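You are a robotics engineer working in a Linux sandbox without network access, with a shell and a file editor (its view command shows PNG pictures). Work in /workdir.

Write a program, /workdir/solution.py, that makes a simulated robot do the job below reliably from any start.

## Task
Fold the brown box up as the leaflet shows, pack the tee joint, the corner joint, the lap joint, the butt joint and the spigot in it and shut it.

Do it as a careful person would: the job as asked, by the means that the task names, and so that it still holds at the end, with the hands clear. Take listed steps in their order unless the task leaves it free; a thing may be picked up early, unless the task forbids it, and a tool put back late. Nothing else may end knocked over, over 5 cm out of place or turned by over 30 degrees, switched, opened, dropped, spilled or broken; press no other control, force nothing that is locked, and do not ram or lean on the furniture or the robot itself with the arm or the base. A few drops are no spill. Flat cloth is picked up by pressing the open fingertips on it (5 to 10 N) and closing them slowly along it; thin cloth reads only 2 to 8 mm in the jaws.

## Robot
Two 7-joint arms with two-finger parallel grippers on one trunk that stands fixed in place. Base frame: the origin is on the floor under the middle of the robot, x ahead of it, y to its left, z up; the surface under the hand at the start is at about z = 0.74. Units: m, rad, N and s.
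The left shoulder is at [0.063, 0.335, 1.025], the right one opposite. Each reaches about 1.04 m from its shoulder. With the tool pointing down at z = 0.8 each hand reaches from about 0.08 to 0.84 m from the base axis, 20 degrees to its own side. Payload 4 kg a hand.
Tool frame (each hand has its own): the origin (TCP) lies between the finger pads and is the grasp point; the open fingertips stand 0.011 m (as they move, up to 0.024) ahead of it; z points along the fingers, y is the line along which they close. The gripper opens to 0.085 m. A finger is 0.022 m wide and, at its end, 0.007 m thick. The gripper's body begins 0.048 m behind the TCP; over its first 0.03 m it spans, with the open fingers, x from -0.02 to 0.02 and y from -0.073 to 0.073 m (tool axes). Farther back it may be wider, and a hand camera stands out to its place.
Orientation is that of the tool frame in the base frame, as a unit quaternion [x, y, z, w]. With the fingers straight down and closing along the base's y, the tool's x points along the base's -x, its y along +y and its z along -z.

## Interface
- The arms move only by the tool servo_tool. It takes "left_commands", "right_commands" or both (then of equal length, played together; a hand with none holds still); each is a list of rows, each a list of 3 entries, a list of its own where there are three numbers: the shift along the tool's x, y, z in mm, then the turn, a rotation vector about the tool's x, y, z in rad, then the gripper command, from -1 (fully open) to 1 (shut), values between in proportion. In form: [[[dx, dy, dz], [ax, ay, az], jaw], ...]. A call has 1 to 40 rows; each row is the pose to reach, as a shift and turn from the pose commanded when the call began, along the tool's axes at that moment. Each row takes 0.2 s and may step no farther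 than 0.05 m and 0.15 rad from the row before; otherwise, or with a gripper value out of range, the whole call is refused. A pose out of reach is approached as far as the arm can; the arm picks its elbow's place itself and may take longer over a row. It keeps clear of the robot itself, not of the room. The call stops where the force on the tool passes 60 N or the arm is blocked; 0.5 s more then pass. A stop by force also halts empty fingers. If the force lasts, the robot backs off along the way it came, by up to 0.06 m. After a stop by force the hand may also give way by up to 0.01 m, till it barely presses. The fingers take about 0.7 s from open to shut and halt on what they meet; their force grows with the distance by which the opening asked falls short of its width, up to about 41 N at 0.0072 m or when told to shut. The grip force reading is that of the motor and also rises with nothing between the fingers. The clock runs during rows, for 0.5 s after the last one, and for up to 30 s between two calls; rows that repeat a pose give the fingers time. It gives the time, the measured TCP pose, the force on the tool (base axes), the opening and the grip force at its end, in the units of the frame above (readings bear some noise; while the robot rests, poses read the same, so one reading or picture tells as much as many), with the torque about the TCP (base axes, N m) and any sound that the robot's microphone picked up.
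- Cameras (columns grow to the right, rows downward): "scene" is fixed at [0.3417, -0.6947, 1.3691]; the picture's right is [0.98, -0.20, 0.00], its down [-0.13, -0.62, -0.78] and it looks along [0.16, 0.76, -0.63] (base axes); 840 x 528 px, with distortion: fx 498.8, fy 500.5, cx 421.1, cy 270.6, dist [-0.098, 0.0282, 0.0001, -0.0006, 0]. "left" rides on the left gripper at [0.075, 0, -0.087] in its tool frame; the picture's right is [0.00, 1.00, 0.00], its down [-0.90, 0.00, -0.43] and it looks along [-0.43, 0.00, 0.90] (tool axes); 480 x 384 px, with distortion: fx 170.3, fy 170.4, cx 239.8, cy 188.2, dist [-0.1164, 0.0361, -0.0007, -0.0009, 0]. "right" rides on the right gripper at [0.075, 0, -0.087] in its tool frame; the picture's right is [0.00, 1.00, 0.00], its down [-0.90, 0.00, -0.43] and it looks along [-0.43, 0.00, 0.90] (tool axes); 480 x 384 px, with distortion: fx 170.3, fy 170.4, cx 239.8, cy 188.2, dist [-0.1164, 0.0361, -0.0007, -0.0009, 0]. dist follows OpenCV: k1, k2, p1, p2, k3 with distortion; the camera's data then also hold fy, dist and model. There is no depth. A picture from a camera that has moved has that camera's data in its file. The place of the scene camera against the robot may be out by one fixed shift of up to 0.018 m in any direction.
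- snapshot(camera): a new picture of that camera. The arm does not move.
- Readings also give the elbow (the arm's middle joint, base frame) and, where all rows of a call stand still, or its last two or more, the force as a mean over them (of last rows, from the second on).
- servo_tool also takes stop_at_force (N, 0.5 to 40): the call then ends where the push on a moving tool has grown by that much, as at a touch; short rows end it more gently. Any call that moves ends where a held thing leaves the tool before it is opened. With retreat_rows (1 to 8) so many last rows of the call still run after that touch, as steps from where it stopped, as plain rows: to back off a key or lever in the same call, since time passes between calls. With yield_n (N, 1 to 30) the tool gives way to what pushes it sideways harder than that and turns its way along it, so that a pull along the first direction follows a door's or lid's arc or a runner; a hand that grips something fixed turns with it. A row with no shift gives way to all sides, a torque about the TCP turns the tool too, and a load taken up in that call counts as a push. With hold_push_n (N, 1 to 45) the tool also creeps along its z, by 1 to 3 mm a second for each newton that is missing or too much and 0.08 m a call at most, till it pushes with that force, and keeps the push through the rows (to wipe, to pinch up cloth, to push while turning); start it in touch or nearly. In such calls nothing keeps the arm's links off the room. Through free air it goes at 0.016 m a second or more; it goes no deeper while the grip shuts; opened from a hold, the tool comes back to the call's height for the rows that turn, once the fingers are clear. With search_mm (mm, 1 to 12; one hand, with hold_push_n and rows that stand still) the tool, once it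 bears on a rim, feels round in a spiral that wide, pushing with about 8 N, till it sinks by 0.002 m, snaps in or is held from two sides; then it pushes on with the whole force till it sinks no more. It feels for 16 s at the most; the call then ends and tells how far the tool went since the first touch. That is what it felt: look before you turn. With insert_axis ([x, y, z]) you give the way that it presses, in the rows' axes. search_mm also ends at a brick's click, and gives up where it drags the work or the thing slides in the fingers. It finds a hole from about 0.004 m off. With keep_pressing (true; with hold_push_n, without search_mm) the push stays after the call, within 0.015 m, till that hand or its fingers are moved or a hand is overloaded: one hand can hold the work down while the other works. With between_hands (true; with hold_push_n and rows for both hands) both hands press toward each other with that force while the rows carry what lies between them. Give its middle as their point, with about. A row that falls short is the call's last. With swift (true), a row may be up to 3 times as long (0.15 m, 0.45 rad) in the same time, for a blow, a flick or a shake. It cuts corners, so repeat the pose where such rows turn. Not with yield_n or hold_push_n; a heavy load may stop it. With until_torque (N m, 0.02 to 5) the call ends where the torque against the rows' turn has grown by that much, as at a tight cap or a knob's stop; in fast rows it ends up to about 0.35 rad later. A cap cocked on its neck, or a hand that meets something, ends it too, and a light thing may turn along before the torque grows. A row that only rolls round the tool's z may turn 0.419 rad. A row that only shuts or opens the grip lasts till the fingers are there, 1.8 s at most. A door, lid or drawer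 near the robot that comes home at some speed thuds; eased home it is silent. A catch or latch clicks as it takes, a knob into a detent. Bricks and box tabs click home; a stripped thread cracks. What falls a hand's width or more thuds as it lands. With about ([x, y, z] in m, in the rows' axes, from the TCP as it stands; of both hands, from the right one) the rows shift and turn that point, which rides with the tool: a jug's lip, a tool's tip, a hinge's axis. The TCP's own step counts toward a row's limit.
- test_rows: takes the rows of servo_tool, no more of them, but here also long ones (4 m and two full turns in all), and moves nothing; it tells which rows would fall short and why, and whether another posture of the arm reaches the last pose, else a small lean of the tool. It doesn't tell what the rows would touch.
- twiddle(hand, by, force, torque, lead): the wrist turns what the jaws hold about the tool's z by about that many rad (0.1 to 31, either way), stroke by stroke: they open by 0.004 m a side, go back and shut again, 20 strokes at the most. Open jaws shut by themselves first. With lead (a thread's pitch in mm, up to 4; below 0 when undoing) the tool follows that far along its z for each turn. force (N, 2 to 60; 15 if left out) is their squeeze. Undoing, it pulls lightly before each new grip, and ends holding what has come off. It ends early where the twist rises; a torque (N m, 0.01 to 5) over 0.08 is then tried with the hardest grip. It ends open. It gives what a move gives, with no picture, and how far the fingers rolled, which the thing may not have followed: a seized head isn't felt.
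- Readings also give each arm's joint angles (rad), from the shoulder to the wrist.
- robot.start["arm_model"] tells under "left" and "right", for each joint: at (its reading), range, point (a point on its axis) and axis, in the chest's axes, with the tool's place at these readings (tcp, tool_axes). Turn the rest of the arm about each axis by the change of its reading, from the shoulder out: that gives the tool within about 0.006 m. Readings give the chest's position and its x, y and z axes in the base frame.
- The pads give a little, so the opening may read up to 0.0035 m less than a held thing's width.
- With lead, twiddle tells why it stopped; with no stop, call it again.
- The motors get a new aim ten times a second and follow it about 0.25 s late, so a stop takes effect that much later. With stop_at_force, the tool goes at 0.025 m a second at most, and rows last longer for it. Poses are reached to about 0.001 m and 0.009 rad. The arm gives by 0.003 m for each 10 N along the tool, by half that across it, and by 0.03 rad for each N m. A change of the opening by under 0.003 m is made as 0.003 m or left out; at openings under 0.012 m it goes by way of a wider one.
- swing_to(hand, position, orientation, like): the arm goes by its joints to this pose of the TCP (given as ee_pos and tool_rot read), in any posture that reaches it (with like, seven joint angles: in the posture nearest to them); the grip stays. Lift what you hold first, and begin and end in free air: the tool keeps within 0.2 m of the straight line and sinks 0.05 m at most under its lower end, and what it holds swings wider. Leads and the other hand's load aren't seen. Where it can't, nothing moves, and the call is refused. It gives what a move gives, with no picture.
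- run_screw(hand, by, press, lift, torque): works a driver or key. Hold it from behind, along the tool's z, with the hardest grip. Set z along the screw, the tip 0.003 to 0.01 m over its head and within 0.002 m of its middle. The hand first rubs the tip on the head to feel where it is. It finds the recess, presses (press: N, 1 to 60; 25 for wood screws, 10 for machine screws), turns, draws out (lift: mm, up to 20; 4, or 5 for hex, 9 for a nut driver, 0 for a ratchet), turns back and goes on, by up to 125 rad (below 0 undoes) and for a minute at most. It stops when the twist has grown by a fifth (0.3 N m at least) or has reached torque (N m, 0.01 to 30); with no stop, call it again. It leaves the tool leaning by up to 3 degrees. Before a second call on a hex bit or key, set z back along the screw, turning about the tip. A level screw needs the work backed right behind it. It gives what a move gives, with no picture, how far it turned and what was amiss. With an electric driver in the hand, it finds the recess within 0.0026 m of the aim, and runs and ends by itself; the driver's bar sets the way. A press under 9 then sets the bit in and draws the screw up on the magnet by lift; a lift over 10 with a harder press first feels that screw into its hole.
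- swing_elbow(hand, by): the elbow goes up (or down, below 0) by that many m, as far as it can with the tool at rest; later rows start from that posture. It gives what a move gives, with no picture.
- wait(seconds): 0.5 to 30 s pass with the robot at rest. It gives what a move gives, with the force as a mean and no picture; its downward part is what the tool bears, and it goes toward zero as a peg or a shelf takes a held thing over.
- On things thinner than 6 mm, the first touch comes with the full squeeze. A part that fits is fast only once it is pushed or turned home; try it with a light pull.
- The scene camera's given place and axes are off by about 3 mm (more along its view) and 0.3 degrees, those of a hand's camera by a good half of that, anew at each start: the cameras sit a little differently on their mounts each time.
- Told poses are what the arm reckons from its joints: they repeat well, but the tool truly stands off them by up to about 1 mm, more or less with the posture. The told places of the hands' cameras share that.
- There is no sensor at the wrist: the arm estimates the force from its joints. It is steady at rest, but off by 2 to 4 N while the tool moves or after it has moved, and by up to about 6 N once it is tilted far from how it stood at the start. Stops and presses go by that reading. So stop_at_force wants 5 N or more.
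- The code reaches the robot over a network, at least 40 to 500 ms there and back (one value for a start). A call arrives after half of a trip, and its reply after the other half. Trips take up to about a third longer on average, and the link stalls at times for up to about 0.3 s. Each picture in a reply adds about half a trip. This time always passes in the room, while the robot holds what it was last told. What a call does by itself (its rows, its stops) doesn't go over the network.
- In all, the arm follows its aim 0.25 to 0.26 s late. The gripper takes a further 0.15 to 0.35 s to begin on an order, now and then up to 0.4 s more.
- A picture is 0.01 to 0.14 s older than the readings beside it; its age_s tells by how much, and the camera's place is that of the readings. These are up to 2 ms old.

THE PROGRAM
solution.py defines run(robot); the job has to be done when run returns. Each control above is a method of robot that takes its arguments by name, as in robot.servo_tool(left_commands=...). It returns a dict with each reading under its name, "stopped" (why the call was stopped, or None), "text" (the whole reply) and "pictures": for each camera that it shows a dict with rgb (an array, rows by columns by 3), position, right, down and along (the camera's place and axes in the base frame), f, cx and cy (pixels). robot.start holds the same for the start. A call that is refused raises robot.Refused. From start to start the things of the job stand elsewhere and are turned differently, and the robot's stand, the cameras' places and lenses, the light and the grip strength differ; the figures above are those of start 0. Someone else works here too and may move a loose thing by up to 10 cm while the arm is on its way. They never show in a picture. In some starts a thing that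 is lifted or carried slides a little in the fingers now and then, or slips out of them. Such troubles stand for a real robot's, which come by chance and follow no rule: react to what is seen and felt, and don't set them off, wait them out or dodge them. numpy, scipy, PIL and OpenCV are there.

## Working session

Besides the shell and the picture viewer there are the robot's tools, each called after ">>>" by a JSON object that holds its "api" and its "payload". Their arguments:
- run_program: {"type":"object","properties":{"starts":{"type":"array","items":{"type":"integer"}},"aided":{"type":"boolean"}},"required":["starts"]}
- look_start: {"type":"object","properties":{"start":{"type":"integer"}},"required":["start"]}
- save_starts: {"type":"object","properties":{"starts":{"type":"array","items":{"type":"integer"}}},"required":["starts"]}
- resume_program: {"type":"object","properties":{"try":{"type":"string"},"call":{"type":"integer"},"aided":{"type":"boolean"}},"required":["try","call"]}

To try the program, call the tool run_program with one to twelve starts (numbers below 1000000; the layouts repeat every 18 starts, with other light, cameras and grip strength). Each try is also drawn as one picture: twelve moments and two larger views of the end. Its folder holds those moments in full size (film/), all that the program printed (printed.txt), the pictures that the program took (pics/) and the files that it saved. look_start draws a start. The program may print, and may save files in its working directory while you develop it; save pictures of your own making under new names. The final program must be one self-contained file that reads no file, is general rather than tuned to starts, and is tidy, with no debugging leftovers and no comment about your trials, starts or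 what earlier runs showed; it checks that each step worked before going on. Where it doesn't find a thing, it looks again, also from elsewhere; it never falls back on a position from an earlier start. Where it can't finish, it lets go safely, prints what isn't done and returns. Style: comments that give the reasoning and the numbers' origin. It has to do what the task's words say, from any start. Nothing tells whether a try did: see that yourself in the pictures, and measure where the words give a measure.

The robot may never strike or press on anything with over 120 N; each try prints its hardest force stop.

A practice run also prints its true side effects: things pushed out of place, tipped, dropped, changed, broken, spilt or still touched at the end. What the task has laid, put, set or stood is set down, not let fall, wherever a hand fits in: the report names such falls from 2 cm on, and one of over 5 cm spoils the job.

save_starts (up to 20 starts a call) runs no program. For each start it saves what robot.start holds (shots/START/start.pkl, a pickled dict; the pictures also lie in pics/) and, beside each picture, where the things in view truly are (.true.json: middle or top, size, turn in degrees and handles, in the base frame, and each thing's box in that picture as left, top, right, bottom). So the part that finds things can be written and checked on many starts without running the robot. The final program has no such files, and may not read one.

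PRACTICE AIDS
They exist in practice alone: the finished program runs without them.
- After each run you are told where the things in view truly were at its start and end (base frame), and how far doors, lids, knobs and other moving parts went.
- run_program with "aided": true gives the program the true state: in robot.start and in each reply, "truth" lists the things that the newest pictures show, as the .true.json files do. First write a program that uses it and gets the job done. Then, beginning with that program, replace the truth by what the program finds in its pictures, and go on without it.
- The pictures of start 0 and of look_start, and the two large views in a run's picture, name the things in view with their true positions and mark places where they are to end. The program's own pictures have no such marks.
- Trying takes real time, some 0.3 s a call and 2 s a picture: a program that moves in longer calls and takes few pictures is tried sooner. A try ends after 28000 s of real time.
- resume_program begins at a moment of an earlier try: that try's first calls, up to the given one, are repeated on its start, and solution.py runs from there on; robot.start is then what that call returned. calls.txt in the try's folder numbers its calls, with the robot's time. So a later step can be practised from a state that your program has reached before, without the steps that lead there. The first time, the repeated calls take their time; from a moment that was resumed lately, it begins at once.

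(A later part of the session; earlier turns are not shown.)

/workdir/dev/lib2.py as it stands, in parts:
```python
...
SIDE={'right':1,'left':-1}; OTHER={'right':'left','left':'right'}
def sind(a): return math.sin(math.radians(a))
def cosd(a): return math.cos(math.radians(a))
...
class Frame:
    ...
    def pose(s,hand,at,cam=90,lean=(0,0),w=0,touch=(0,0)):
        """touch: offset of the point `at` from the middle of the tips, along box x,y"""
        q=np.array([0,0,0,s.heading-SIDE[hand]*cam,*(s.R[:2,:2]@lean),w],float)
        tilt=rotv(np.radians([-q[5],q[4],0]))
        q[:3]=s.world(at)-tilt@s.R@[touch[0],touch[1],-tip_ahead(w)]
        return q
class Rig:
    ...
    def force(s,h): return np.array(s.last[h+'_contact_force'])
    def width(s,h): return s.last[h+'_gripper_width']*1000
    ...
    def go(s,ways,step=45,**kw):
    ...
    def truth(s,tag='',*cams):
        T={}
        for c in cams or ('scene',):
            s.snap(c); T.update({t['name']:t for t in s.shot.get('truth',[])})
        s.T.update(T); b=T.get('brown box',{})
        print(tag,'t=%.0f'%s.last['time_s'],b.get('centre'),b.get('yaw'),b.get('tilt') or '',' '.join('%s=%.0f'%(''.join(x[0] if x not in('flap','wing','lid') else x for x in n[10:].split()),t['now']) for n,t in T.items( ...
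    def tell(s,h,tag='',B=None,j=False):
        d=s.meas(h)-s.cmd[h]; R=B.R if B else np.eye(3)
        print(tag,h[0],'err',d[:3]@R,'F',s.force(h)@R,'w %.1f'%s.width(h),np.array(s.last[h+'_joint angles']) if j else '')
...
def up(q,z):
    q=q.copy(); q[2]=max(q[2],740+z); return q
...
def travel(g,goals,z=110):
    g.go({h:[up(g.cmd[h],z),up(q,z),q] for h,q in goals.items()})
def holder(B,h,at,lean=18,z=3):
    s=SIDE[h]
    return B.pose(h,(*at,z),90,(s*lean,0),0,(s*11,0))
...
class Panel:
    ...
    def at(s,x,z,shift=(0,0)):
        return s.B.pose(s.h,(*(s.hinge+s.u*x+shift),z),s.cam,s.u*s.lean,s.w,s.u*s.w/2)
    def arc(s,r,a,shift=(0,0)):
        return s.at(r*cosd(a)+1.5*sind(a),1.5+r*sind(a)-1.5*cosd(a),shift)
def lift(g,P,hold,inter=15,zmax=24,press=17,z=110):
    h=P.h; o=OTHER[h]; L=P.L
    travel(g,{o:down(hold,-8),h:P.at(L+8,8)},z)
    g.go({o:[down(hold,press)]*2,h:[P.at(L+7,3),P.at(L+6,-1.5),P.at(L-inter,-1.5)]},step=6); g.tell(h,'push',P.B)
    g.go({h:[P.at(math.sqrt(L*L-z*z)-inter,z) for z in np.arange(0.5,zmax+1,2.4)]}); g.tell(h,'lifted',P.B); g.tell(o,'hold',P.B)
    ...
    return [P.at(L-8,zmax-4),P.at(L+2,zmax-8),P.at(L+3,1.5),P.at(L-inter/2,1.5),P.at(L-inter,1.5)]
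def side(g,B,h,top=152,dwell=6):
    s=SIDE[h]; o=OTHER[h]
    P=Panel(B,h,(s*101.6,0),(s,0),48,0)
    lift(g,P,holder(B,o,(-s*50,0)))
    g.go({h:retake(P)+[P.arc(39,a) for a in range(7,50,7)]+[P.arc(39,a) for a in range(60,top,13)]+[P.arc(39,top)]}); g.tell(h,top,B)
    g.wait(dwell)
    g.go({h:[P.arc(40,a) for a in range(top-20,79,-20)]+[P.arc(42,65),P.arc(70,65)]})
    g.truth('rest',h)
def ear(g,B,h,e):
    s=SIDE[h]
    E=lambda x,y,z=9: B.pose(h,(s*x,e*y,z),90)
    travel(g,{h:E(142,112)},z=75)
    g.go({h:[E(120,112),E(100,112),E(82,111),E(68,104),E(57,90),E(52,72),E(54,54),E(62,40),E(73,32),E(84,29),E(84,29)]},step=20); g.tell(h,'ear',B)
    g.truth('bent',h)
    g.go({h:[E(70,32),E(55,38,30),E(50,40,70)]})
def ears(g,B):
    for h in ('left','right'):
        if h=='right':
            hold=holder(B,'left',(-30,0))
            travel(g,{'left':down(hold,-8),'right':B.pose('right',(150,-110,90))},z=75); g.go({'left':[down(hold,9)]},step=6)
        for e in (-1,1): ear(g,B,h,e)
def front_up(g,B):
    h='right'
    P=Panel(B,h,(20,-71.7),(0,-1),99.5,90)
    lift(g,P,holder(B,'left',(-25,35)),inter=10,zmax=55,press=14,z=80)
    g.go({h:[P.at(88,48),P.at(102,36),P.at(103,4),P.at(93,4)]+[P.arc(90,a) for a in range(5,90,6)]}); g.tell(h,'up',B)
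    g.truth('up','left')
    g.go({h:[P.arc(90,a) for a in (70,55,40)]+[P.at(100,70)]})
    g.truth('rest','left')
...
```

>>> {"api": "resume_program", "payload": {"try": "013_start0", "call": 22, "aided": true}}

```text
start 0: the program ran to its end; ended at 202 s after 21 calls; force stops 0; side effects: sample box is still touched; picture: runs/021_start0/film.png
truly, at the start (base frame, m): brown box middle [0.466, 0.001, 0.741], turned -76.0 degrees; tee joint middle [0.466, 0.426, 0.75], turned 27.0 degrees; brown box inside top [0.468, 0.001, 0.743], turned -76.0 degrees; corner joint middle [0.557, 0.215, 0.75], turned -56.0 degrees; lap joint middle [0.472, 0.324, 0.748], turned 4.0 degrees; butt joint middle [0.445, -0.354, 0.747], turned -83.0 degrees; spigot middle [0.453, -0.209, 0.75], turned -157.0 degrees; brown box right side middle [0.497, -0.121, 0.741], turned to 0.0 degrees (shut 90.0, open 0.0); brown box right back ear middle [0.589, -0.097, 0.741], turned to 0.0 degrees (shut 90.0, open 0.0); brown box right front ear middle [0.402, -0.145, 0.741], turned to -0.0 degrees (shut 90.0, open 0.0); brown box back wall middle [0.559, 0.024, 0.741], turned to -0.0 degrees (shut 90.0, open 0.0); brown box right lid wing middle [0.678, -0.064, 0.741], turned to 0.0 degrees (shut 90.0, open 0.0); brown box front wall middle [0.373, -0.023, 0.741], turned to -0.0 degrees (shut 90.0, open 0.0); brown box wall top middle [0.347, -0.029, 0.741], turned to -0.0 degrees (shut 90.0, open 0.0); brown box lid middle [0.647, 0.046, 0.741], turned to -0.0 degrees (shut 90.0, open 0.0); brown box inner wall middle [0.321, -0.036, 0.741], turned to -0.0 degrees (shut 90.0, open 0.0)
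truly, at the end (base frame, m): brown box middle [0.451, 0.0, 0.741], turned -90.0 degrees; tee joint middle [0.466, 0.426, 0.75], turned 27.0 degrees; brown box inside top [0.453, 0.0, 0.743], turned -90.0 degrees; corner joint middle [0.6, 0.33, 0.75], turned -56.0 degrees; butt joint middle [0.445, -0.354, 0.747], turned -83.0 degrees; spigot middle [0.56, -0.33, 0.75], turned -157.0 degrees; brown box right side middle [0.451, -0.102, 0.766], turned to 89.7 degrees (shut 90.0, open 0.0); brown box left side middle [0.451, 0.125, 0.742], turned to 0.2 degrees (shut 90.0, open 0.0); brown box right front ear middle [0.356, -0.113, 0.765], turned to -22.3 degrees (shut 90.0, open 0.0); brown box right back ear middle [0.545, -0.112, 0.765], turned to -22.3 degrees (shut 90.0, open 0.0); brown box back wall middle [0.547, 0.0, 0.741], turned to 0.1 degrees (shut 90.0, open 0.0); brown box front wall middle [0.355, -0.001, 0.742], turned to 0.1 degrees (shut 90.0, open 0.0); brown box left back ear middle [0.546, 0.125, 0.742], turned to 0.3 degrees (shut 90.0, open 0.0); brown box left front ear middle [0.353, 0.125, 0.742], turned to 0.1 degrees (shut 90.0, open 0.0); brown box wall top middle [0.328, -0.001, 0.742], turned to -0.0 degrees (shut 90.0, open 0.0); brown box inner wall middle [0.301, -0.001, 0.742], turned to -0.0 degrees (shut 90.0, open 0.0)
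truly, parts that move: brown box right side turns from 90 (shut) to 0 (open) degrees: 0 at the start, -0.1 to 150.2 on the way, 89.7 at the end; brown box right back ear turns from 90 (shut) to 0 (open) degrees: 0 at the start, -43.2 to 0.1 on the way, -22.3 at the end; brown box right front ear turns from 90 (shut) to 0 (open) degrees: -0 at the start, -43.3 to 0.1 on the way, -22.3 at the end; brown box back wall turns from 90 (shut) to 0 (open) degrees: -0 at the start, -0.1 to 0.1 on the way, 0.1 at the end; brown box right lid wing turns from 90 (shut) to 0 (open) degrees: 0 at the start, 0 to 0 on the way, 0 at the end; brown box front wall turns from 90 (shut) to 0 (open) degrees: -0 at the start, -0 to 0.1 on the way, 0.1 at the end; brown box wall top turns from 90 (shut) to 0 (open) degrees: -0 at the start, -0 to -0 on the way, -0 at the end; brown box lid turns from 90 (shut) to 0 (open) degrees: -0 at the start, -0 to -0 on the way, -0 at the end
push r err [12.2 -0.2  0.7] F [18.7  1.1  5. ] w 42.3 
lifted r err [10.8 -0.4  0.6] F [16.   1.4  6.7] w 42.0 
hold l err [-0.3 -0.6 16.3] F [-5.4 -8.9 36. ] w 0.0 
158 r err [ 2.9 -1.3  6.6] F [ 6.5 -3.1 13.5] w 41.1 
30 r err [ 1.2 -0.9  3.7] F [ 3.1 -0.8  6.5] w 40.5 
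rest t=83 [0.45, 0.0, 0.741] -90.0  rs=89 rfe=-19 rbe=-19
28 r err [ 1.7 -0.7  3.4] F [ 4.3 -0.5  8. ] w 40.5 
rest t=102 [0.45, 0.0, 0.741] -90.0  rs=89 rfe=-19 rbe=-19
54 r err [ 1.3 -0.6  2.9] F [2.8 0.9 7.6] w 40.5 
rest t=137 [0.45, 0.0, 0.741] -90.0  rs=90 rfe=-22 rbe=-22
43 r err [ 1.5 -0.9  3.1] F [2.7 0.6 7. ] w 40.5 
rest t=171 [0.451, 0.0, 0.741] -90.0  rs=90 rfe=-22 rbe=-22
later t=202 [0.451, 0.0, 0.741] -90.0  rs=90 rfe=-22 rbe=-22
```

```bash
cd /workdir/dev; python3 - <<'EOF'
s=open('lib2.py').read()
s=s.replace("def side(g,B,h,top=152,dwell=6):","def side(g,B,h,top=162,dwell=12):")
s=s.replace("travel(g,{h:E(142,112)},z=75)\n    g.go({h:[E(120,112),","travel(g,{h:E(148,110)},z=75)\n    g.go({h:[E(120,111),")
s=s.replace("    g.truth('bent',h)\n    g.go({h:[E(70,32)","    g.go({h:[E(70,32)")
a=s.index("def front_up(g")
s=s[:a]+'''def nudge(g,B):
    N=lambda h,x,z=25: B.pose(h,(SIDE[h]*x,0,z),90,touch=(-SIDE[h]*11,0))
    travel(g,{h:N(h,125) for h in SIDE},z=75)
    g.go({h:[N(h,110),N(h,101),N(h,101),N(h,112)] for h in SIDE},step=8)
def front_up(g,B,x=10):
    h='right'
    P=Panel(B,h,(x,-71.7),(0,-1),99.5,90)
    lift(g,P,holder(B,'left',(-20,35))+np.r_[B.R@[0,-5,0],0,0,0,0],inter=10,zmax=55,press=16,z=80)
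    g.go({h:[P.at(88,48),P.at(102,36),P.at(103,4),P.at(93,4)]+[P.arc(92,a) for a in range(6,91,7)]}); g.tell(h,'up',B)
def kink(g,B,x=12):
    h='right'
    O=lambda z,w: B.pose(h,(x,-73.2,z),90,(0,0),w,(0,-w/2))
    def G(al,ga,w=0,d=21):
        q=B.pose(h,(x,-71.7-48*cosd(al)-d*cosd(ga),1.5+48*sind(al)+d*sind(ga)),90,(0,ga-90),3 if w==0 else w); q[6]=w; return q
    g.go({h:[O(88,34),O(82,26),O(76,18),O(71,10),O(70.5,6),G(90,90),G(90,90),G(90,90)]}); g.tell(h,'pinched',B)
    g.go({h:[G(90-82*k/12,90+25*k/12) for k in range(1,13)]}); g.tell(h,'swing',B); g.truth('swung',h)
    g.go({h:[G(20,105),G(30,95),G(35,90),G(35,90,40),G(35,90,40),G(35,90,40,60)]}); g.truth('let go',h)
def roll(g,B):
    h='right'; o='left'
    Q=lambda y,z,l=0: B.pose(h,(52,y,z),90,(6,l))
    g.go({h:[Q(-140,110),Q(-140,55)]})
    g.go({h:[Q(-115,62),Q(-100,70),Q(-82,74),Q(-66,73),Q(-50,66),Q(-40,56),Q(-36,46)]},step=12); g.tell(h,'horiz',B); g.truth('horiz',h)
    if g.force(h)[2]>35 or g.last['stopped']: return
    def S(yp,z,w): return B.pose(o,(-56,yp,z),90,(0,0),w,(0,-w/2))
    g.go({o:[up(g.cmd[o],95),S(-96,72,85),S(-96,50,85),S(-96,20,85),S(-80,20,85),S(-73.5,20,85)]},step=25); g.tell(o,'straddle',B); g.truth('straddle',o)
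    g.go({h:[Q(-37,38,4),Q(-41,30,8),Q(-47,24,12),Q(-52,20,15)]},step=6); g.tell(h,'down',B); g.tell(o,'back',B); g.truth('down',o,h)
    if g.force(h)[2]>45 or g.last['stopped']: return
    g.go({o:[S(-73.5,20,w) for w in (70,55,42,32,24,18,14,14)]},step=8); g.tell(o,'14',B); g.truth('14',o)
    g.go({o:[B.pose(o,(-56,-68.4,20),90)]*5}); g.tell(o,'shut',B); g.truth('shut',o)
    g.go({h:[Q(-35,30,10),Q(-35,62),Q(-67,62),Q(-67,54),Q(-67,40)]},step=10); g.tell(h,'top',B); g.truth('top',o)
    g.go({h:[Q(-67,100)],o:[B.pose(o,(-56,-68.4,20),90,w=30)]*4}); g.truth('free','left')
    if g.width(o)>28: g.go({o:[B.pose(o,(-56,-68.4,100),90,w=30)]})
'''
open('lib2.py','w').write(s)
EOF
cat > e8.py <<'EOF'
def run(robot):
    g=Rig(robot); B=Frame(449.5,0,0)
    side(g,B,'right'); side(g,B,'left')
    ears(g,B); nudge(g,B)
    g.truth('ears','left','right')
    front_up(g,B); kink(g,B)
    roll(g,B)
EOF
cat lib2.py e8.py > ../solution.py
```

```text
(no output)
```

>>> {"api": "resume_program", "payload": {"try": "013_start0", "call": 22, "aided": true}}

```text
start 0: the program ran to its end; ended at 192 s after 58 calls; force stops 0; side effects: none; picture: runs/022_start0/film.png
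truly, at the start (base frame, m): brown box middle [0.466, 0.001, 0.741], turned -76.0 degrees; tee joint middle [0.466, 0.426, 0.75], turned 27.0 degrees; brown box inside top [0.468, 0.001, 0.743], turned -76.0 degrees; corner joint middle [0.557, 0.215, 0.75], turned -56.0 degrees; lap joint middle [0.472, 0.324, 0.748], turned 4.0 degrees; butt joint middle [0.445, -0.354, 0.747], turned -83.0 degrees; spigot middle [0.453, -0.209, 0.75], turned -157.0 degrees; brown box right side middle [0.497, -0.121, 0.741], turned to 0.0 degrees (shut 90.0, open 0.0); brown box right back ear middle [0.589, -0.097, 0.741], turned to 0.0 degrees (shut 90.0, open 0.0); brown box right front ear middle [0.402, -0.145, 0.741], turned to -0.0 degrees (shut 90.0, open 0.0); brown box back wall middle [0.559, 0.024, 0.741], turned to -0.0 degrees (shut 90.0, open 0.0); brown box right lid wing middle [0.678, -0.064, 0.741], turned to 0.0 degrees (shut 90.0, open 0.0); brown box front wall middle [0.373, -0.023, 0.741], turned to -0.0 degrees (shut 90.0, open 0.0); brown box wall top middle [0.347, -0.029, 0.741], turned to -0.0 degrees (shut 90.0, open 0.0); brown box lid middle [0.647, 0.046, 0.741], turned to -0.0 degrees (shut 90.0, open 0.0); brown box inner wall middle [0.321, -0.036, 0.741], turned to -0.0 degrees (shut 90.0, open 0.0)
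truly, at the end (base frame, m): brown box middle [0.45, 0.0, 0.741], turned -89.0 degrees; brown box inside top [0.452, 0.0, 0.743], turned -89.0 degrees; corner joint middle [0.6, 0.33, 0.75], turned -56.0 degrees; lap joint middle [0.472, 0.324, 0.748], turned 4.0 degrees; butt joint middle [0.445, -0.354, 0.747], turned -83.0 degrees; spigot middle [0.56, -0.33, 0.75], turned -157.0 degrees; brown box left front ear middle [0.38, 0.07, 0.765], turned to 89.0 degrees (shut 90.0, open 0.0); brown box right front ear middle [0.382, -0.073, 0.765], turned to 88.5 degrees (shut 90.0, open 0.0); brown box left side middle [0.448, 0.101, 0.766], turned to 91.7 degrees (shut 90.0, open 0.0); brown box right side middle [0.452, -0.101, 0.766], turned to 91.9 degrees (shut 90.0, open 0.0); brown box front wall middle [0.354, -0.002, 0.742], turned to 0.7 degrees (shut 90.0, open 0.0); brown box wall top middle [0.327, -0.002, 0.742], turned to -0.6 degrees (shut 90.0, open 0.0); brown box inner wall middle [0.3, -0.003, 0.742], turned to -0.6 degrees (shut 90.0, open 0.0); brown box left back ear middle [0.518, 0.075, 0.765], turned to 88.9 degrees (shut 90.0, open 0.0); brown box right back ear middle [0.519, -0.073, 0.765], turned to 92.2 degrees (shut 90.0, open 0.0); brown box back wall middle [0.546, 0.001, 0.741], turned to 0.0 degrees (shut 90.0, open 0.0)
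truly, parts that move: brown box right side turns from 90 (shut) to 0 (open) degrees: 0 at the start, -0.1 to 155.5 on the way, 91.9 at the end; brown box right back ear turns from 90 (shut) to 0 (open) degrees: 0 at the start, -61.4 to 172 on the way, 92.2 at the end; brown box right front ear turns from 90 (shut) to 0 (open) degrees: -0 at the start, -61.5 to 172 on the way, 88.5 at the end; brown box back wall turns from 90 (shut) to 0 (open) degrees: -0 at the start, -0.1 to 0.2 on the way, 0 at the end; brown box right lid wing turns from 90 (shut) to 0 (open) degrees: 0 at the start, 0 to 0 on the way, 0 at the end; brown box front wall turns from 90 (shut) to 0 (open) degrees: -0 at the start, -0 to 0.7 on the way, 0.7 at the end; brown box wall top turns from 90 (shut) to 0 (open) degrees: -0 at the start, -0.6 to 0.2 on the way, -0.6 at the end; brown box lid turns from 90 (shut) to 0 (open) degrees: -0 at the start, -0.1 to -0 on the way, -0 at the end
push r err [12.1  0.5  0.6] F [17.8  1.1  6.8] w 42.3 
lifted r err [10.6  0.3  0.8] F [16.6  1.6  6.7] w 42.0 
hold l err [-0.2 -1.7 16.2] F [-5.3 -8.1 37.3] w 0.0 
162 r err [ 3.4 -0.   8.5] F [ 6.7 -3.  20. ] w 41.1 
rest t=80 [0.449, 0.0, 0.741] -90.0  rs=92 rbe=-33 rfe=-33
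push l err [-12.3  -0.7   1.4] F [-19.2  -1.4   8.1] w 42.3 
lifted l err [-11.3  -0.7   0.5] F [-18.6  -1.9   4.7] w 42.0 
hold r err [ 0.3  0.1 15.4] F [ 6.5 -7.1 31. ] w 0.0 
162 l err [-4.  -1.   8.6] F [-10.3  -4.7  21.1] w 41.7 
rest t=108 [0.45, 0.0, 0.741] -90.0  rs=92 ls=93 lfe=-34 lbe=-34 rbe=-33 rfe=-33
ear l err [-0.  -1.2 -0.1] F [ 3.3 -0.8 -1. ] w 0.0 
ear l err [ 0.1 -2.1 -0.6] F [ 3.9 -0.4  0.9] w 0.0 
ear r err [-0.1 -1.1 -0.4] F [-0.2  1.1  0. ] w 0.0 
ear r err [-0.1 -1.  -0.8] F [-2.8  0.9  0.2] w 0.0 
ears t=146 [0.451, 0.0, 0.742] -90.0  ls=92 rs=92 rfe=89 rbe=92 lbe=89 lfe=89
push r err [-0.  -8.3 -0.1] F [ -1.1 -11.5   4. ] w 41.1 
lifted r err [-0.4 -0.7  0.2] F [-1.1  1.1  0.4] w 39.9 
hold l err [ 0.1 -0.  15.1] F [-4.3 -7.  30.5] w 0.0 
up r err [-0.2 -1.3  0.3] F [-0.8  0.1 -0.5] w 39.9 
pinched r err [-0.2 -0.8  0.2] F [0.9 1.6 1.7] w 0.0 
swing r err [-0.2 -1.5  0.6] F [-0.8  3.1 -0.4] w 0.0 
swung t=165 [0.452, 0.0, 0.741] -90.0  lbe=89 rfe=89 ls=92 lfe=89 rbe=92 rs=92
let go t=169 [0.452, 0.0, 0.741] -90.0  lbe=89 ls=92 rbe=92 lfe=89 rfe=89 rs=92
horiz r err [ 0.2  0.1 -0.1] F [0.6 0.9 0.9] w 0.0 
horiz t=174 [0.452, 0.0, 0.741] -90.0  rfe=89 lbe=89 rs=92 ls=92 rbe=92 lfe=89
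straddle l err [-0.6 -0.2 -0.6] F [ 1.2 -1.4  0.7] w 84.9 
straddle t=177 [0.452, -0.001, 0.741] -90.0  lfe=89 ls=92 rfe=89 rs=92 lbe=89 rbe=92
down r err [ 0.2 -1.1 -0.5] F [-1.5  2.5 -0.9] w 0.0 
back l err [-0.8 -0.7 -0.7] F [ 1.2 -1.9  0.2] w 84.9 
down t=180 [0.452, -0.001, 0.741] -90.0  rfe=89 lfe=89 ls=92 rs=92 lbe=89 rbe=92
14 l err [-0.8 -0.4 -0.3] F [-0.5  0.5  1.1] w 14.1 
14 t=183 [0.452, -0.001, 0.741] -90.0  lfe=89 rfe=89 rs=92 ls=92 rbe=92 lbe=89
shut l err [-0.5 -0.8 -0.3] F [-0.8 -0.4  1. ] w 3.3 
shut t=185 [0.45, 0.0, 0.742] -89.0  lfe=89 rfe=88 rs=92 ls=92 rbe=92 lbe=89
top r err [ 0.2 -0.6  6. ] F [ 1.8 -1.8 15. ] w 0.0 
top t=189 [0.45, 0.0, 0.741] -89.0  lfe=89 rfe=88 ls=92 rs=92 lbe=89 rbe=92
free t=190 [0.45, 0.0, 0.741] -89.0  lfe=89 ls=92 rfe=88 rs=92 lbe=89 rbe=92
```

```bash
cd /workdir; ls; ls dev runs; cat dev/lib2.py
```

```text
dev
pics
runs
shots
solution.py
start0
dev:
e1.py
e2.py
e3.py
e4.py
e5.py
e6.py
e7.py
e8.py
e9.py
handview.py
lib0.py
lib1.py
lib2.py
orthoall.py
poses.json
util.py

runs:
002_start5
003_start5
004_start5
005_start5
006_start5
007_start5
008_start5
009_start6
010_start6
011_start6
012_start14
013_start0
014_start0
015_start0
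016_start0
017_start0
018_start0
019_start0
020_start0
021_start0
022_start0
import math, time
import numpy as np, cv2
from scipy.spatial.transform import Rotation as Rot
np.set_printoptions(suppress=True, precision=1, linewidth=200)
SIDE={'right':1,'left':-1}; OTHER={'right':'left','left':'right'}
def sind(a): return math.sin(math.radians(a))
def cosd(a): return math.cos(math.radians(a))
def rotv(v): return Rot.from_rotvec(v).as_matrix()
def rz(deg): return rotv([0,0,math.radians(deg)])
def tip_ahead(w):
    y=37-(85.4-w)/2
    return math.sqrt(57.5**2-y*y)-33.4
def jaw_for(w): return float(np.clip(1-2*w/85,-1,1))
def axes(q): return rotv(np.radians([-q[5],q[4],0]))@rz(q[3])@np.diag([1.,-1,-1])
class Frame:
    def __init__(s,x,y,heading,z=740.):
        s.o=np.array([x,y,z],float); s.heading=heading; s.R=rz(heading-90)
    def world(s,p): return s.o+np.asarray(p,float)@s.R.T
    def local(s,p): return (np.asarray(p,float)-s.o)@s.R
    def pose(s,hand,at,cam=90,lean=(0,0),w=0,touch=(0,0)):
        """touch: offset of the point `at` from the middle of the tips, along box x,y"""
        q=np.array([0,0,0,s.heading-SIDE[hand]*cam,*(s.R[:2,:2]@lean),w],float)
        tilt=rotv(np.radians([-q[5],q[4],0]))
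        q[:3]=s.world(at)-tilt@s.R@[touch[0],touch[1],-tip_ahead(w)]
        return q
class Rig:
    def __init__(s,robot):
        s.r=robot; s.last=robot.start; s.cmd={}; s.shot={}; s.T={}
        if 'left_ee_pos' not in s.last: s.last=robot.wait(seconds=0.5)
        for h in SIDE:
            s.cmd[h]=np.array([0,0,0,SIDE[h]*38,0,0,s.last[h+'_gripper_width']*1000])
            s.cmd[h]=s.meas(h)
            if s.cmd[h][6]<1: s.cmd[h][6]=0
    def meas(s,h):
        R=Rot.from_quat(s.last[h+'_tool_rot']).as_matrix()
        up=-R[:,2]; t=math.degrees(math.acos(min(1,up[2]))); lean=up[:2]*t/max(1e-9,math.hypot(*up[:2]))
        x=rotv(np.radians([-lean[1],lean[0],0])).T@R[:,0]
        yaw=math.degrees(math.atan2(x[1],x[0])); yaw+=360*round((s.cmd[h][3]-yaw)/360)
        return np.array([*(np.array(s.last[h+'_ee_pos'])*1000),yaw,*lean,s.cmd[h][6]])
    def force(s,h): return np.array(s.last[h+'_contact_force'])
    def width(s,h): return s.last[h+'_gripper_width']*1000
    def dense(s,h,way,step):
        q0=s.cmd[h]; out=[]
        for q in way:
            d=q-q0
            n=max(1,math.ceil(np.linalg.norm(d[:3])/step-1e-6),math.ceil(np.linalg.norm(d[3:6])/8.0-1e-6))
            for k in range(1,n+1): out.append(np.r_[(q0+d*k/n)[:6],q[6]])
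            q0=q
        return out
    def go(s,ways,step=45,**kw):
        ways={h:s.dense(h,w,step) for h,w in ways.items()}
        n=max(map(len,ways.values()))
        for w in ways.values(): w+= [w[-1]]*(n-len(w))
        i=0
        while i<n:
            args={}
            for h,way in ways.items():
                q0=s.cmd[h]; R0=axes(q0)
                args[h+'_commands']=[[(R0.T@(q-q0)[:3]).tolist(),Rot.from_matrix(R0.T@axes(q)).as_rotvec().tolist(),jaw_for(q[6])] for q in way[i:i+40]]
            s.last=s.r.servo_tool(**args,**kw)
            extra={k for k in s.last if k not in KNOWN and not k.startswith('stopped') and 'mean' not in k and k!='stops so far'}
            if extra: print('EXTRA',{k:s.last[k] for k in extra})
            for h,way in ways.items():
                s.cmd[h]=way[i:i+40][-1]
                if s.last['stopped']: s.cmd[h]=s.meas(h)
            if s.last['stopped']:
                print('STOP',s.last['stopped'][:80])
                if 'held thing' in s.last['stopped']:
                    k=i+int(s.last['stopped'].split()[3])
                    if k<n: return s.go({h:w[k:] for h,w in ways.items()},50,**kw)
                break
            i+=40
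        return s.last
    def swing(s,h,q,like):
        s.last=s.r.swing_to(hand=h,position=(q[:3]/1000).tolist(),orientation=Rot.from_matrix(axes(q)).as_quat().tolist(),like=like)
        s.cmd[h]=np.r_[q[:6],s.cmd[h][6]]
    def wait(s,t): s.last=s.r.wait(seconds=t)
    def snap(s,c):
        s.shot=s.r.snapshot(camera=c); return s.shot['pictures'][c]
    def truth(s,tag='',*cams):
        T={}
        for c in cams or ('scene',):
            s.snap(c); T.update({t['name']:t for t in s.shot.get('truth',[])})
        s.T.update(T); b=T.get('brown box',{})
        print(tag,'t=%.0f'%s.last['time_s'],b.get('centre'),b.get('yaw'),b.get('tilt') or '',' '.join('%s=%.0f'%(''.join(x[0] if x not in('flap','wing','lid') else x for x in n[10:].split()),t['now']) for n,t in T.items() if abs(t.get('now',0))>0.9))
    def tell(s,h,tag='',B=None,j=False):
        d=s.meas(h)-s.cmd[h]; R=B.R if B else np.eye(3)
        print(tag,h[0],'err',d[:3]@R,'F',s.force(h)@R,'w %.1f'%s.width(h),np.array(s.last[h+'_joint angles']) if j else '')
KNOWN={'stopped','text','time_s','truth','pictures','chest position','chest axes'}|{h+k for h in SIDE for k in ('_ee_pos','_tool_rot','_contact_force','_ft_torque','_gripper_width','_grasp_force','_joint angles','_elbow'," joints allow a turn about the tool's z of")}
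def up(q,z):
    q=q.copy(); q[2]=max(q[2],740+z); return q
def down(q,d):
    q=q.copy(); q[2]-=d; return q
def jaw(q,w):
    q=q.copy(); q[6]=w; return q
def travel(g,goals,z=110):
    g.go({h:[up(g.cmd[h],z),up(q,z),q] for h,q in goals.items()})
def holder(B,h,at,lean=18,z=3):
    s=SIDE[h]
    return B.pose(h,(*at,z),90,(s*lean,0),0,(s*11,0))
def home(g):
    for h in SIDE:
        s=SIDE[h]
        g.swing(h,np.array([430,-s*220,1000,s*90,0,0,0.]),[-0.2,0.55,-0.85,1.5,0.42,1.3,0.9])
def pick_place(g,h,p,yaw,to,width=40):
    s=SIDE[h]
    yaw=(yaw+90)%180-90+0
    P=lambda xy,z,w:np.array([*xy,740+z+tip_ahead(width),yaw,0,0,w],float)
    travel(g,{h:P(p,70,70)},z=120); g.snap(h)
    g.go({h:[P(p,15,62),P(p,2,62)]},step=25)
    g.go({h:[P(p,2,0)]}); g.tell(h,'grip')
    g.go({h:[P(p,50,0),P(to,50,0),P(to,10,0),P(to,2,0)]}); g.tell(h,'set')
    g.go({h:[P(to,2,60)]})
    g.go({h:[P(to,100,60)]})
def clamp_move(g,B,B2):
    def Q(F,h,x,z): return F.pose(h,(SIDE[h]*x,0,z),-90,touch=(-SIDE[h]*11,0))
    travel(g,{h:Q(B,h,158,8) for h in SIDE})
    g.go({h:[Q(B,h,158,-1.5),Q(B,h,145.5,-1.5)] for h in SIDE},step=6)
    for h in SIDE: g.tell(h,'clamp',B,True)
    n=int(max(np.linalg.norm(B2.o-B.o)/12,abs(B2.heading-B.heading)/3))+1
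    Fs=[Frame(*(B.o+(B2.o-B.o)*k/n)[:2],B.heading+(B2.heading-B.heading)*k/n) for k in range(1,n+1)]
    g.go({h:[Q(F,h,145.5,-1.5) for F in Fs] for h in SIDE})
    for h in SIDE: g.tell(h,'moved',B2)
    g.go({h:[Q(B2,h,149,-0.5),Q(B2,h,156,1),Q(B2,h,160,100)] for h in SIDE})
class Panel:
    def __init__(s,B,h,hinge,u,L,cam,w=40,lean=8):
        s.B,s.h,s.hinge,s.u,s.L,s.cam,s.w,s.lean=B,h,np.array(hinge,float),np.array(u,float),L,cam,w,lean
    def at(s,x,z,shift=(0,0)):
        return s.B.pose(s.h,(*(s.hinge+s.u*x+shift),z),s.cam,s.u*s.lean,s.w,s.u*s.w/2)
    def arc(s,r,a,shift=(0,0)):
        return s.at(r*cosd(a)+1.5*sind(a),1.5+r*sind(a)-1.5*cosd(a),shift)
def lift(g,P,hold,inter=15,zmax=24,press=17,z=110):
    h=P.h; o=OTHER[h]; L=P.L
    travel(g,{o:down(hold,-8),h:P.at(L+8,8)},z)
    g.go({o:[down(hold,press)]*2,h:[P.at(L+7,3),P.at(L+6,-1.5),P.at(L-inter,-1.5)]},step=6); g.tell(h,'push',P.B)
    g.go({h:[P.at(math.sqrt(L*L-z*z)-inter,z) for z in np.arange(0.5,zmax+1,2.4)]}); g.tell(h,'lifted',P.B); g.tell(o,'hold',P.B)
def retake(P,zmax=24,inter=9):
    L=P.L
    return [P.at(L-8,zmax-4),P.at(L+2,zmax-8),P.at(L+3,1.5),P.at(L-inter/2,1.5),P.at(L-inter,1.5)]
def side(g,B,h,top=162,dwell=12):
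    s=SIDE[h]; o=OTHER[h]
    P=Panel(B,h,(s*101.6,0),(s,0),48,0)
    lift(g,P,holder(B,o,(-s*50,0)))
    g.go({h:retake(P)+[P.arc(39,a) for a in range(7,50,7)]+[P.arc(39,a) for a in range(60,top,13)]+[P.arc(39,top)]}); g.tell(h,top,B)
    g.wait(dwell)
    g.go({h:[P.arc(40,a) for a in range(top-20,79,-20)]+[P.arc(42,65),P.arc(70,65)]})
    g.truth('rest',h)
def ear(g,B,h,e):
    s=SIDE[h]
    E=lambda x,y,z=9: B.pose(h,(s*x,e*y,z),90)
    travel(g,{h:E(148,110)},z=75)
    g.go({h:[E(120,111),E(100,112),E(82,111),E(68,104),E(57,90),E(52,72),E(54,54),E(62,40),E(73,32),E(84,29),E(84,29)]},step=20); g.tell(h,'ear',B)
    g.go({h:[E(70,32),E(55,38,30),E(50,40,70)]})
def ears(g,B):
    for h in ('left','right'):
        if h=='right':
            hold=holder(B,'left',(-30,0))
            travel(g,{'left':down(hold,-8),'right':B.pose('right',(150,-110,90))},z=75); g.go({'left':[down(hold,9)]},step=6)
        for e in (-1,1): ear(g,B,h,e)
def nudge(g,B):
    N=lambda h,x,z=25: B.pose(h,(SIDE[h]*x,0,z),90,touch=(-SIDE[h]*11,0))
    travel(g,{h:N(h,125) for h in SIDE},z=75)
    g.go({h:[N(h,110),N(h,101),N(h,101),N(h,112)] for h in SIDE},step=8)
def front_up(g,B,x=10):
    h='right'
    P=Panel(B,h,(x,-71.7),(0,-1),99.5,90)
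    lift(g,P,holder(B,'left',(-20,35))+np.r_[B.R@[0,-5,0],0,0,0,0],inter=10,zmax=55,press=16,z=80)
    g.go({h:[P.at(88,48),P.at(102,36),P.at(103,4),P.at(93,4)]+[P.arc(92,a) for a in range(6,91,7)]}); g.tell(h,'up',B)
def kink(g,B,x=12):
    h='right'
    O=lambda z,w: B.pose(h,(x,-73.2,z),90,(0,0),w,(0,-w/2))
    def G(al,ga,w=0,d=21):
        q=B.pose(h,(x,-71.7-48*cosd(al)-d*cosd(ga),1.5+48*sind(al)+d*sind(ga)),90,(0,ga-90),3 if w==0 else w); q[6]=w; return q
    g.go({h:[O(88,34),O(82,26),O(76,18),O(71,10),O(70.5,6),G(90,90),G(90,90),G(90,90)]}); g.tell(h,'pinched',B)
    g.go({h:[G(90-82*k/12,90+25*k/12) for k in range(1,13)]}); g.tell(h,'swing',B); g.truth('swung',h)
    g.go({h:[G(20,105),G(30,95),G(35,90),G(35,90,40),G(35,90,40),G(35,90,40,60)]}); g.truth('let go',h)
def roll(g,B):
    h='right'; o='left'
    Q=lambda y,z,l=0: B.pose(h,(52,y,z),90,(6,l))
    g.go({h:[Q(-140,110),Q(-140,55)]})
    g.go({h:[Q(-115,62),Q(-100,70),Q(-82,74),Q(-66,73),Q(-50,66),Q(-40,56),Q(-36,46)]},step=12); g.tell(h,'horiz',B); g.truth('horiz',h)
    if g.force(h)[2]>35 or g.last['stopped']: return
    def S(yp,z,w): return B.pose(o,(-56,yp,z),90,(0,0),w,(0,-w/2))
    g.go({o:[up(g.cmd[o],95),S(-96,72,85),S(-96,50,85),S(-96,20,85),S(-80,20,85),S(-73.5,20,85)]},step=25); g.tell(o,'straddle',B); g.truth('straddle',o)
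    g.go({h:[Q(-37,38,4),Q(-41,30,8),Q(-47,24,12),Q(-52,20,15)]},step=6); g.tell(h,'down',B); g.tell(o,'back',B); g.truth('down',o,h)
    if g.force(h)[2]>45 or g.last['stopped']: return
    g.go({o:[S(-73.5,20,w) for w in (70,55,42,32,24,18,14,14)]},step=8); g.tell(o,'14',B); g.truth('14',o)
    g.go({o:[B.pose(o,(-56,-68.4,20),90)]*5}); g.tell(o,'shut',B); g.truth('shut',o)
    g.go({h:[Q(-35,30,10),Q(-35,62),Q(-67,62),Q(-67,54),Q(-67,40)]},step=10); g.tell(h,'top',B); g.truth('top',o)
    g.go({h:[Q(-67,100)],o:[B.pose(o,(-56,-68.4,20),90,w=30)]*4}); g.truth('free','left')
    if g.width(o)>28: g.go({o:[B.pose(o,(-56,-68.4,100),90,w=30)]})
```

```bash
cd /workdir; cat dev/e6.py; echo ------; cat dev/e8.py; echo -----; cat dev/util.py; cat runs/022_start0/calls.txt | head -80
```

```text
def run(robot):
    t0=time.time()
    g=Rig(robot); B=Frame(466,1,14.2)
    T={t['name']:t for t in robot.start['truth']}
    home(g)
    for h in SIDE: g.tell(h,'home',None,True)
    for h,n,to in (('right','spigot',(560,-330)),('left','corner joint',(600,330))):
        pick_place(g,h,np.array(T[n]['centre'][:2])*1000,T[n]['yaw'],to)
    B2=Frame(450,0,0)
    clamp_move(g,B,B2); B=B2
    g.truth('placed')
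    g.go({h:[B.pose(h,(SIDE[h]*170,0,130),90)] for h in SIDE})
    for h in SIDE: g.tell(h,'turned',None,True)
    for h in SIDE: side(g,B,h)
    for h in ('left','right'):
        if h=='right':
            hold=holder(B,'left',(-20,0))
            travel(g,{'left':down(hold,-8),'right':B.pose('right',(150,-110,90))}); g.go({'left':[down(hold,7)]},step=5)
        for e in (-1,1): ear(g,B,h,e)
    g.go({h:[up(g.cmd[h],120),B.pose(h,(SIDE[h]*120,0,150))] for h in SIDE})
    g.truth('end','scene','left','right')
    print(time.time()-t0)
------
def run(robot):
    g=Rig(robot); B=Frame(449.5,0,0)
    side(g,B,'right'); side(g,B,'left')
    ears(g,B); nudge(g,B)
    g.truth('ears','left','right')
    front_up(g,B); kink(g,B)
    roll(g,B)
-----
import numpy as np, cv2, json, pickle
from PIL import Image
def load(s): return pickle.load(open(f'/workdir/shots/{s}/start.pkl','rb'))
def truth(s,c='scene'): return json.load(open(f'/workdir/shots/{s}/pics/000_{c}.true.json'))['things']
def loadpic(path):
    p=json.load(open(path.replace('.png','.json'))); p['rgb']=np.array(Image.open(path).convert('RGB')); return p
def project(p,X):
    X=np.asarray(X,float); d=X-np.array(p['position'])
    z=d@np.array(p['along']); x=d@np.array(p['right'])/z; y=d@np.array(p['down'])/z
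    k1,k2,p1,p2,k3=p.get('dist',[0]*5); r2=x*x+y*y
    k=1+k1*r2+k2*r2*r2+k3*r2**3
    xd=x*k+2*p1*x*y+p2*(r2+2*x*x); yd=y*k+p1*(r2+2*y*y)+2*p2*x*y
    return np.stack([p['f']*xd+p['cx'],p.get('fy',p['f'])*yd+p['cy']],-1),z
def ortho(p,o,ex,ey,xr,yr,res):
    xs=np.arange(xr[0],xr[1],res); ys=np.arange(yr[1],yr[0],-res)
    X=np.array(o)+xs[None,:,None]*np.array(ex)+ys[:,None,None]*np.array(ey)
    uv,z=project(p,X); uv[z<0.01]=-10
    return cv2.remap(p['rgb'],uv[...,0].astype('f4'),uv[...,1].astype('f4'),cv2.INTER_CUBIC)
1 5.1 s swing_to
2 16.5 s swing_to
3 19.3 s servo_tool
4 19.5 s snapshot
5 20.9 s servo_tool
6 22.7 s servo_tool
7 24.9 s servo_tool
8 26.2 s servo_tool
9 27.6 s servo_tool
10 29.6 s servo_tool
11 29.7 s snapshot
12 31.3 s servo_tool
13 33.2 s servo_tool
14 35.3 s servo_tool
15 36.7 s servo_tool
16 37.9 s servo_tool
17 41.4 s servo_tool
18 43.0 s servo_tool
19 44.6 s servo_tool
20 46.2 s servo_tool
21 46.4 s snapshot
22 51.7 s servo_tool
23 56.1 s servo_tool
24 57.9 s servo_tool
25 60.7 s servo_tool
26 65.6 s servo_tool
27 78.2 s wait
28 80.0 s servo_tool
29 80.2 s snapshot
30 84.3 s servo_tool
31 86.1 s servo_tool
32 89.0 s servo_tool
33 93.8 s servo_tool
34 106.5 s wait
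35 108.3 s servo_tool
36 108.5 s snapshot
37 112.0 s servo_tool
38 115.2 s servo_tool
39 116.6 s servo_tool
40 118.8 s servo_tool
41 122.0 s servo_tool
42 124.0 s servo_tool
43 126.8 s servo_tool
44 128.0 s servo_tool
45 129.4 s servo_tool
46 132.7 s servo_tool
47 134.1 s servo_tool
48 136.1 s servo_tool
49 140.1 s servo_tool
50 141.3 s servo_tool
51 143.3 s servo_tool
52 145.5 s servo_tool
53 145.7 s snapshot
54 145.8 s snapshot
55 148.9 s servo_tool
56 150.5 s servo_tool
57 155.9 s servo_tool
58 160.0 s servo_tool
59 162.4 s servo_tool
60 165.4 s servo_tool
61 165.6 s snapshot
62 168.6 s servo_tool
63 168.8 s snapshot
64 170.2 s servo_tool
65 173.7 s servo_tool
66 173.8 s snapshot
67 177.2 s servo_tool
68 177.3 s snapshot
69 180.2 s servo_tool
70 180.3 s snapshot
71 180.5 s snapshot
72 183.2 s servo_tool
73 183.4 s snapshot
74 185.1 s servo_tool
75 185.3 s snapshot
76 188.6 s servo_tool
77 188.8 s snapshot
78 190.3 s servo_tool
79 190.4 s snapshot
80 191.6 s servo_tool
```

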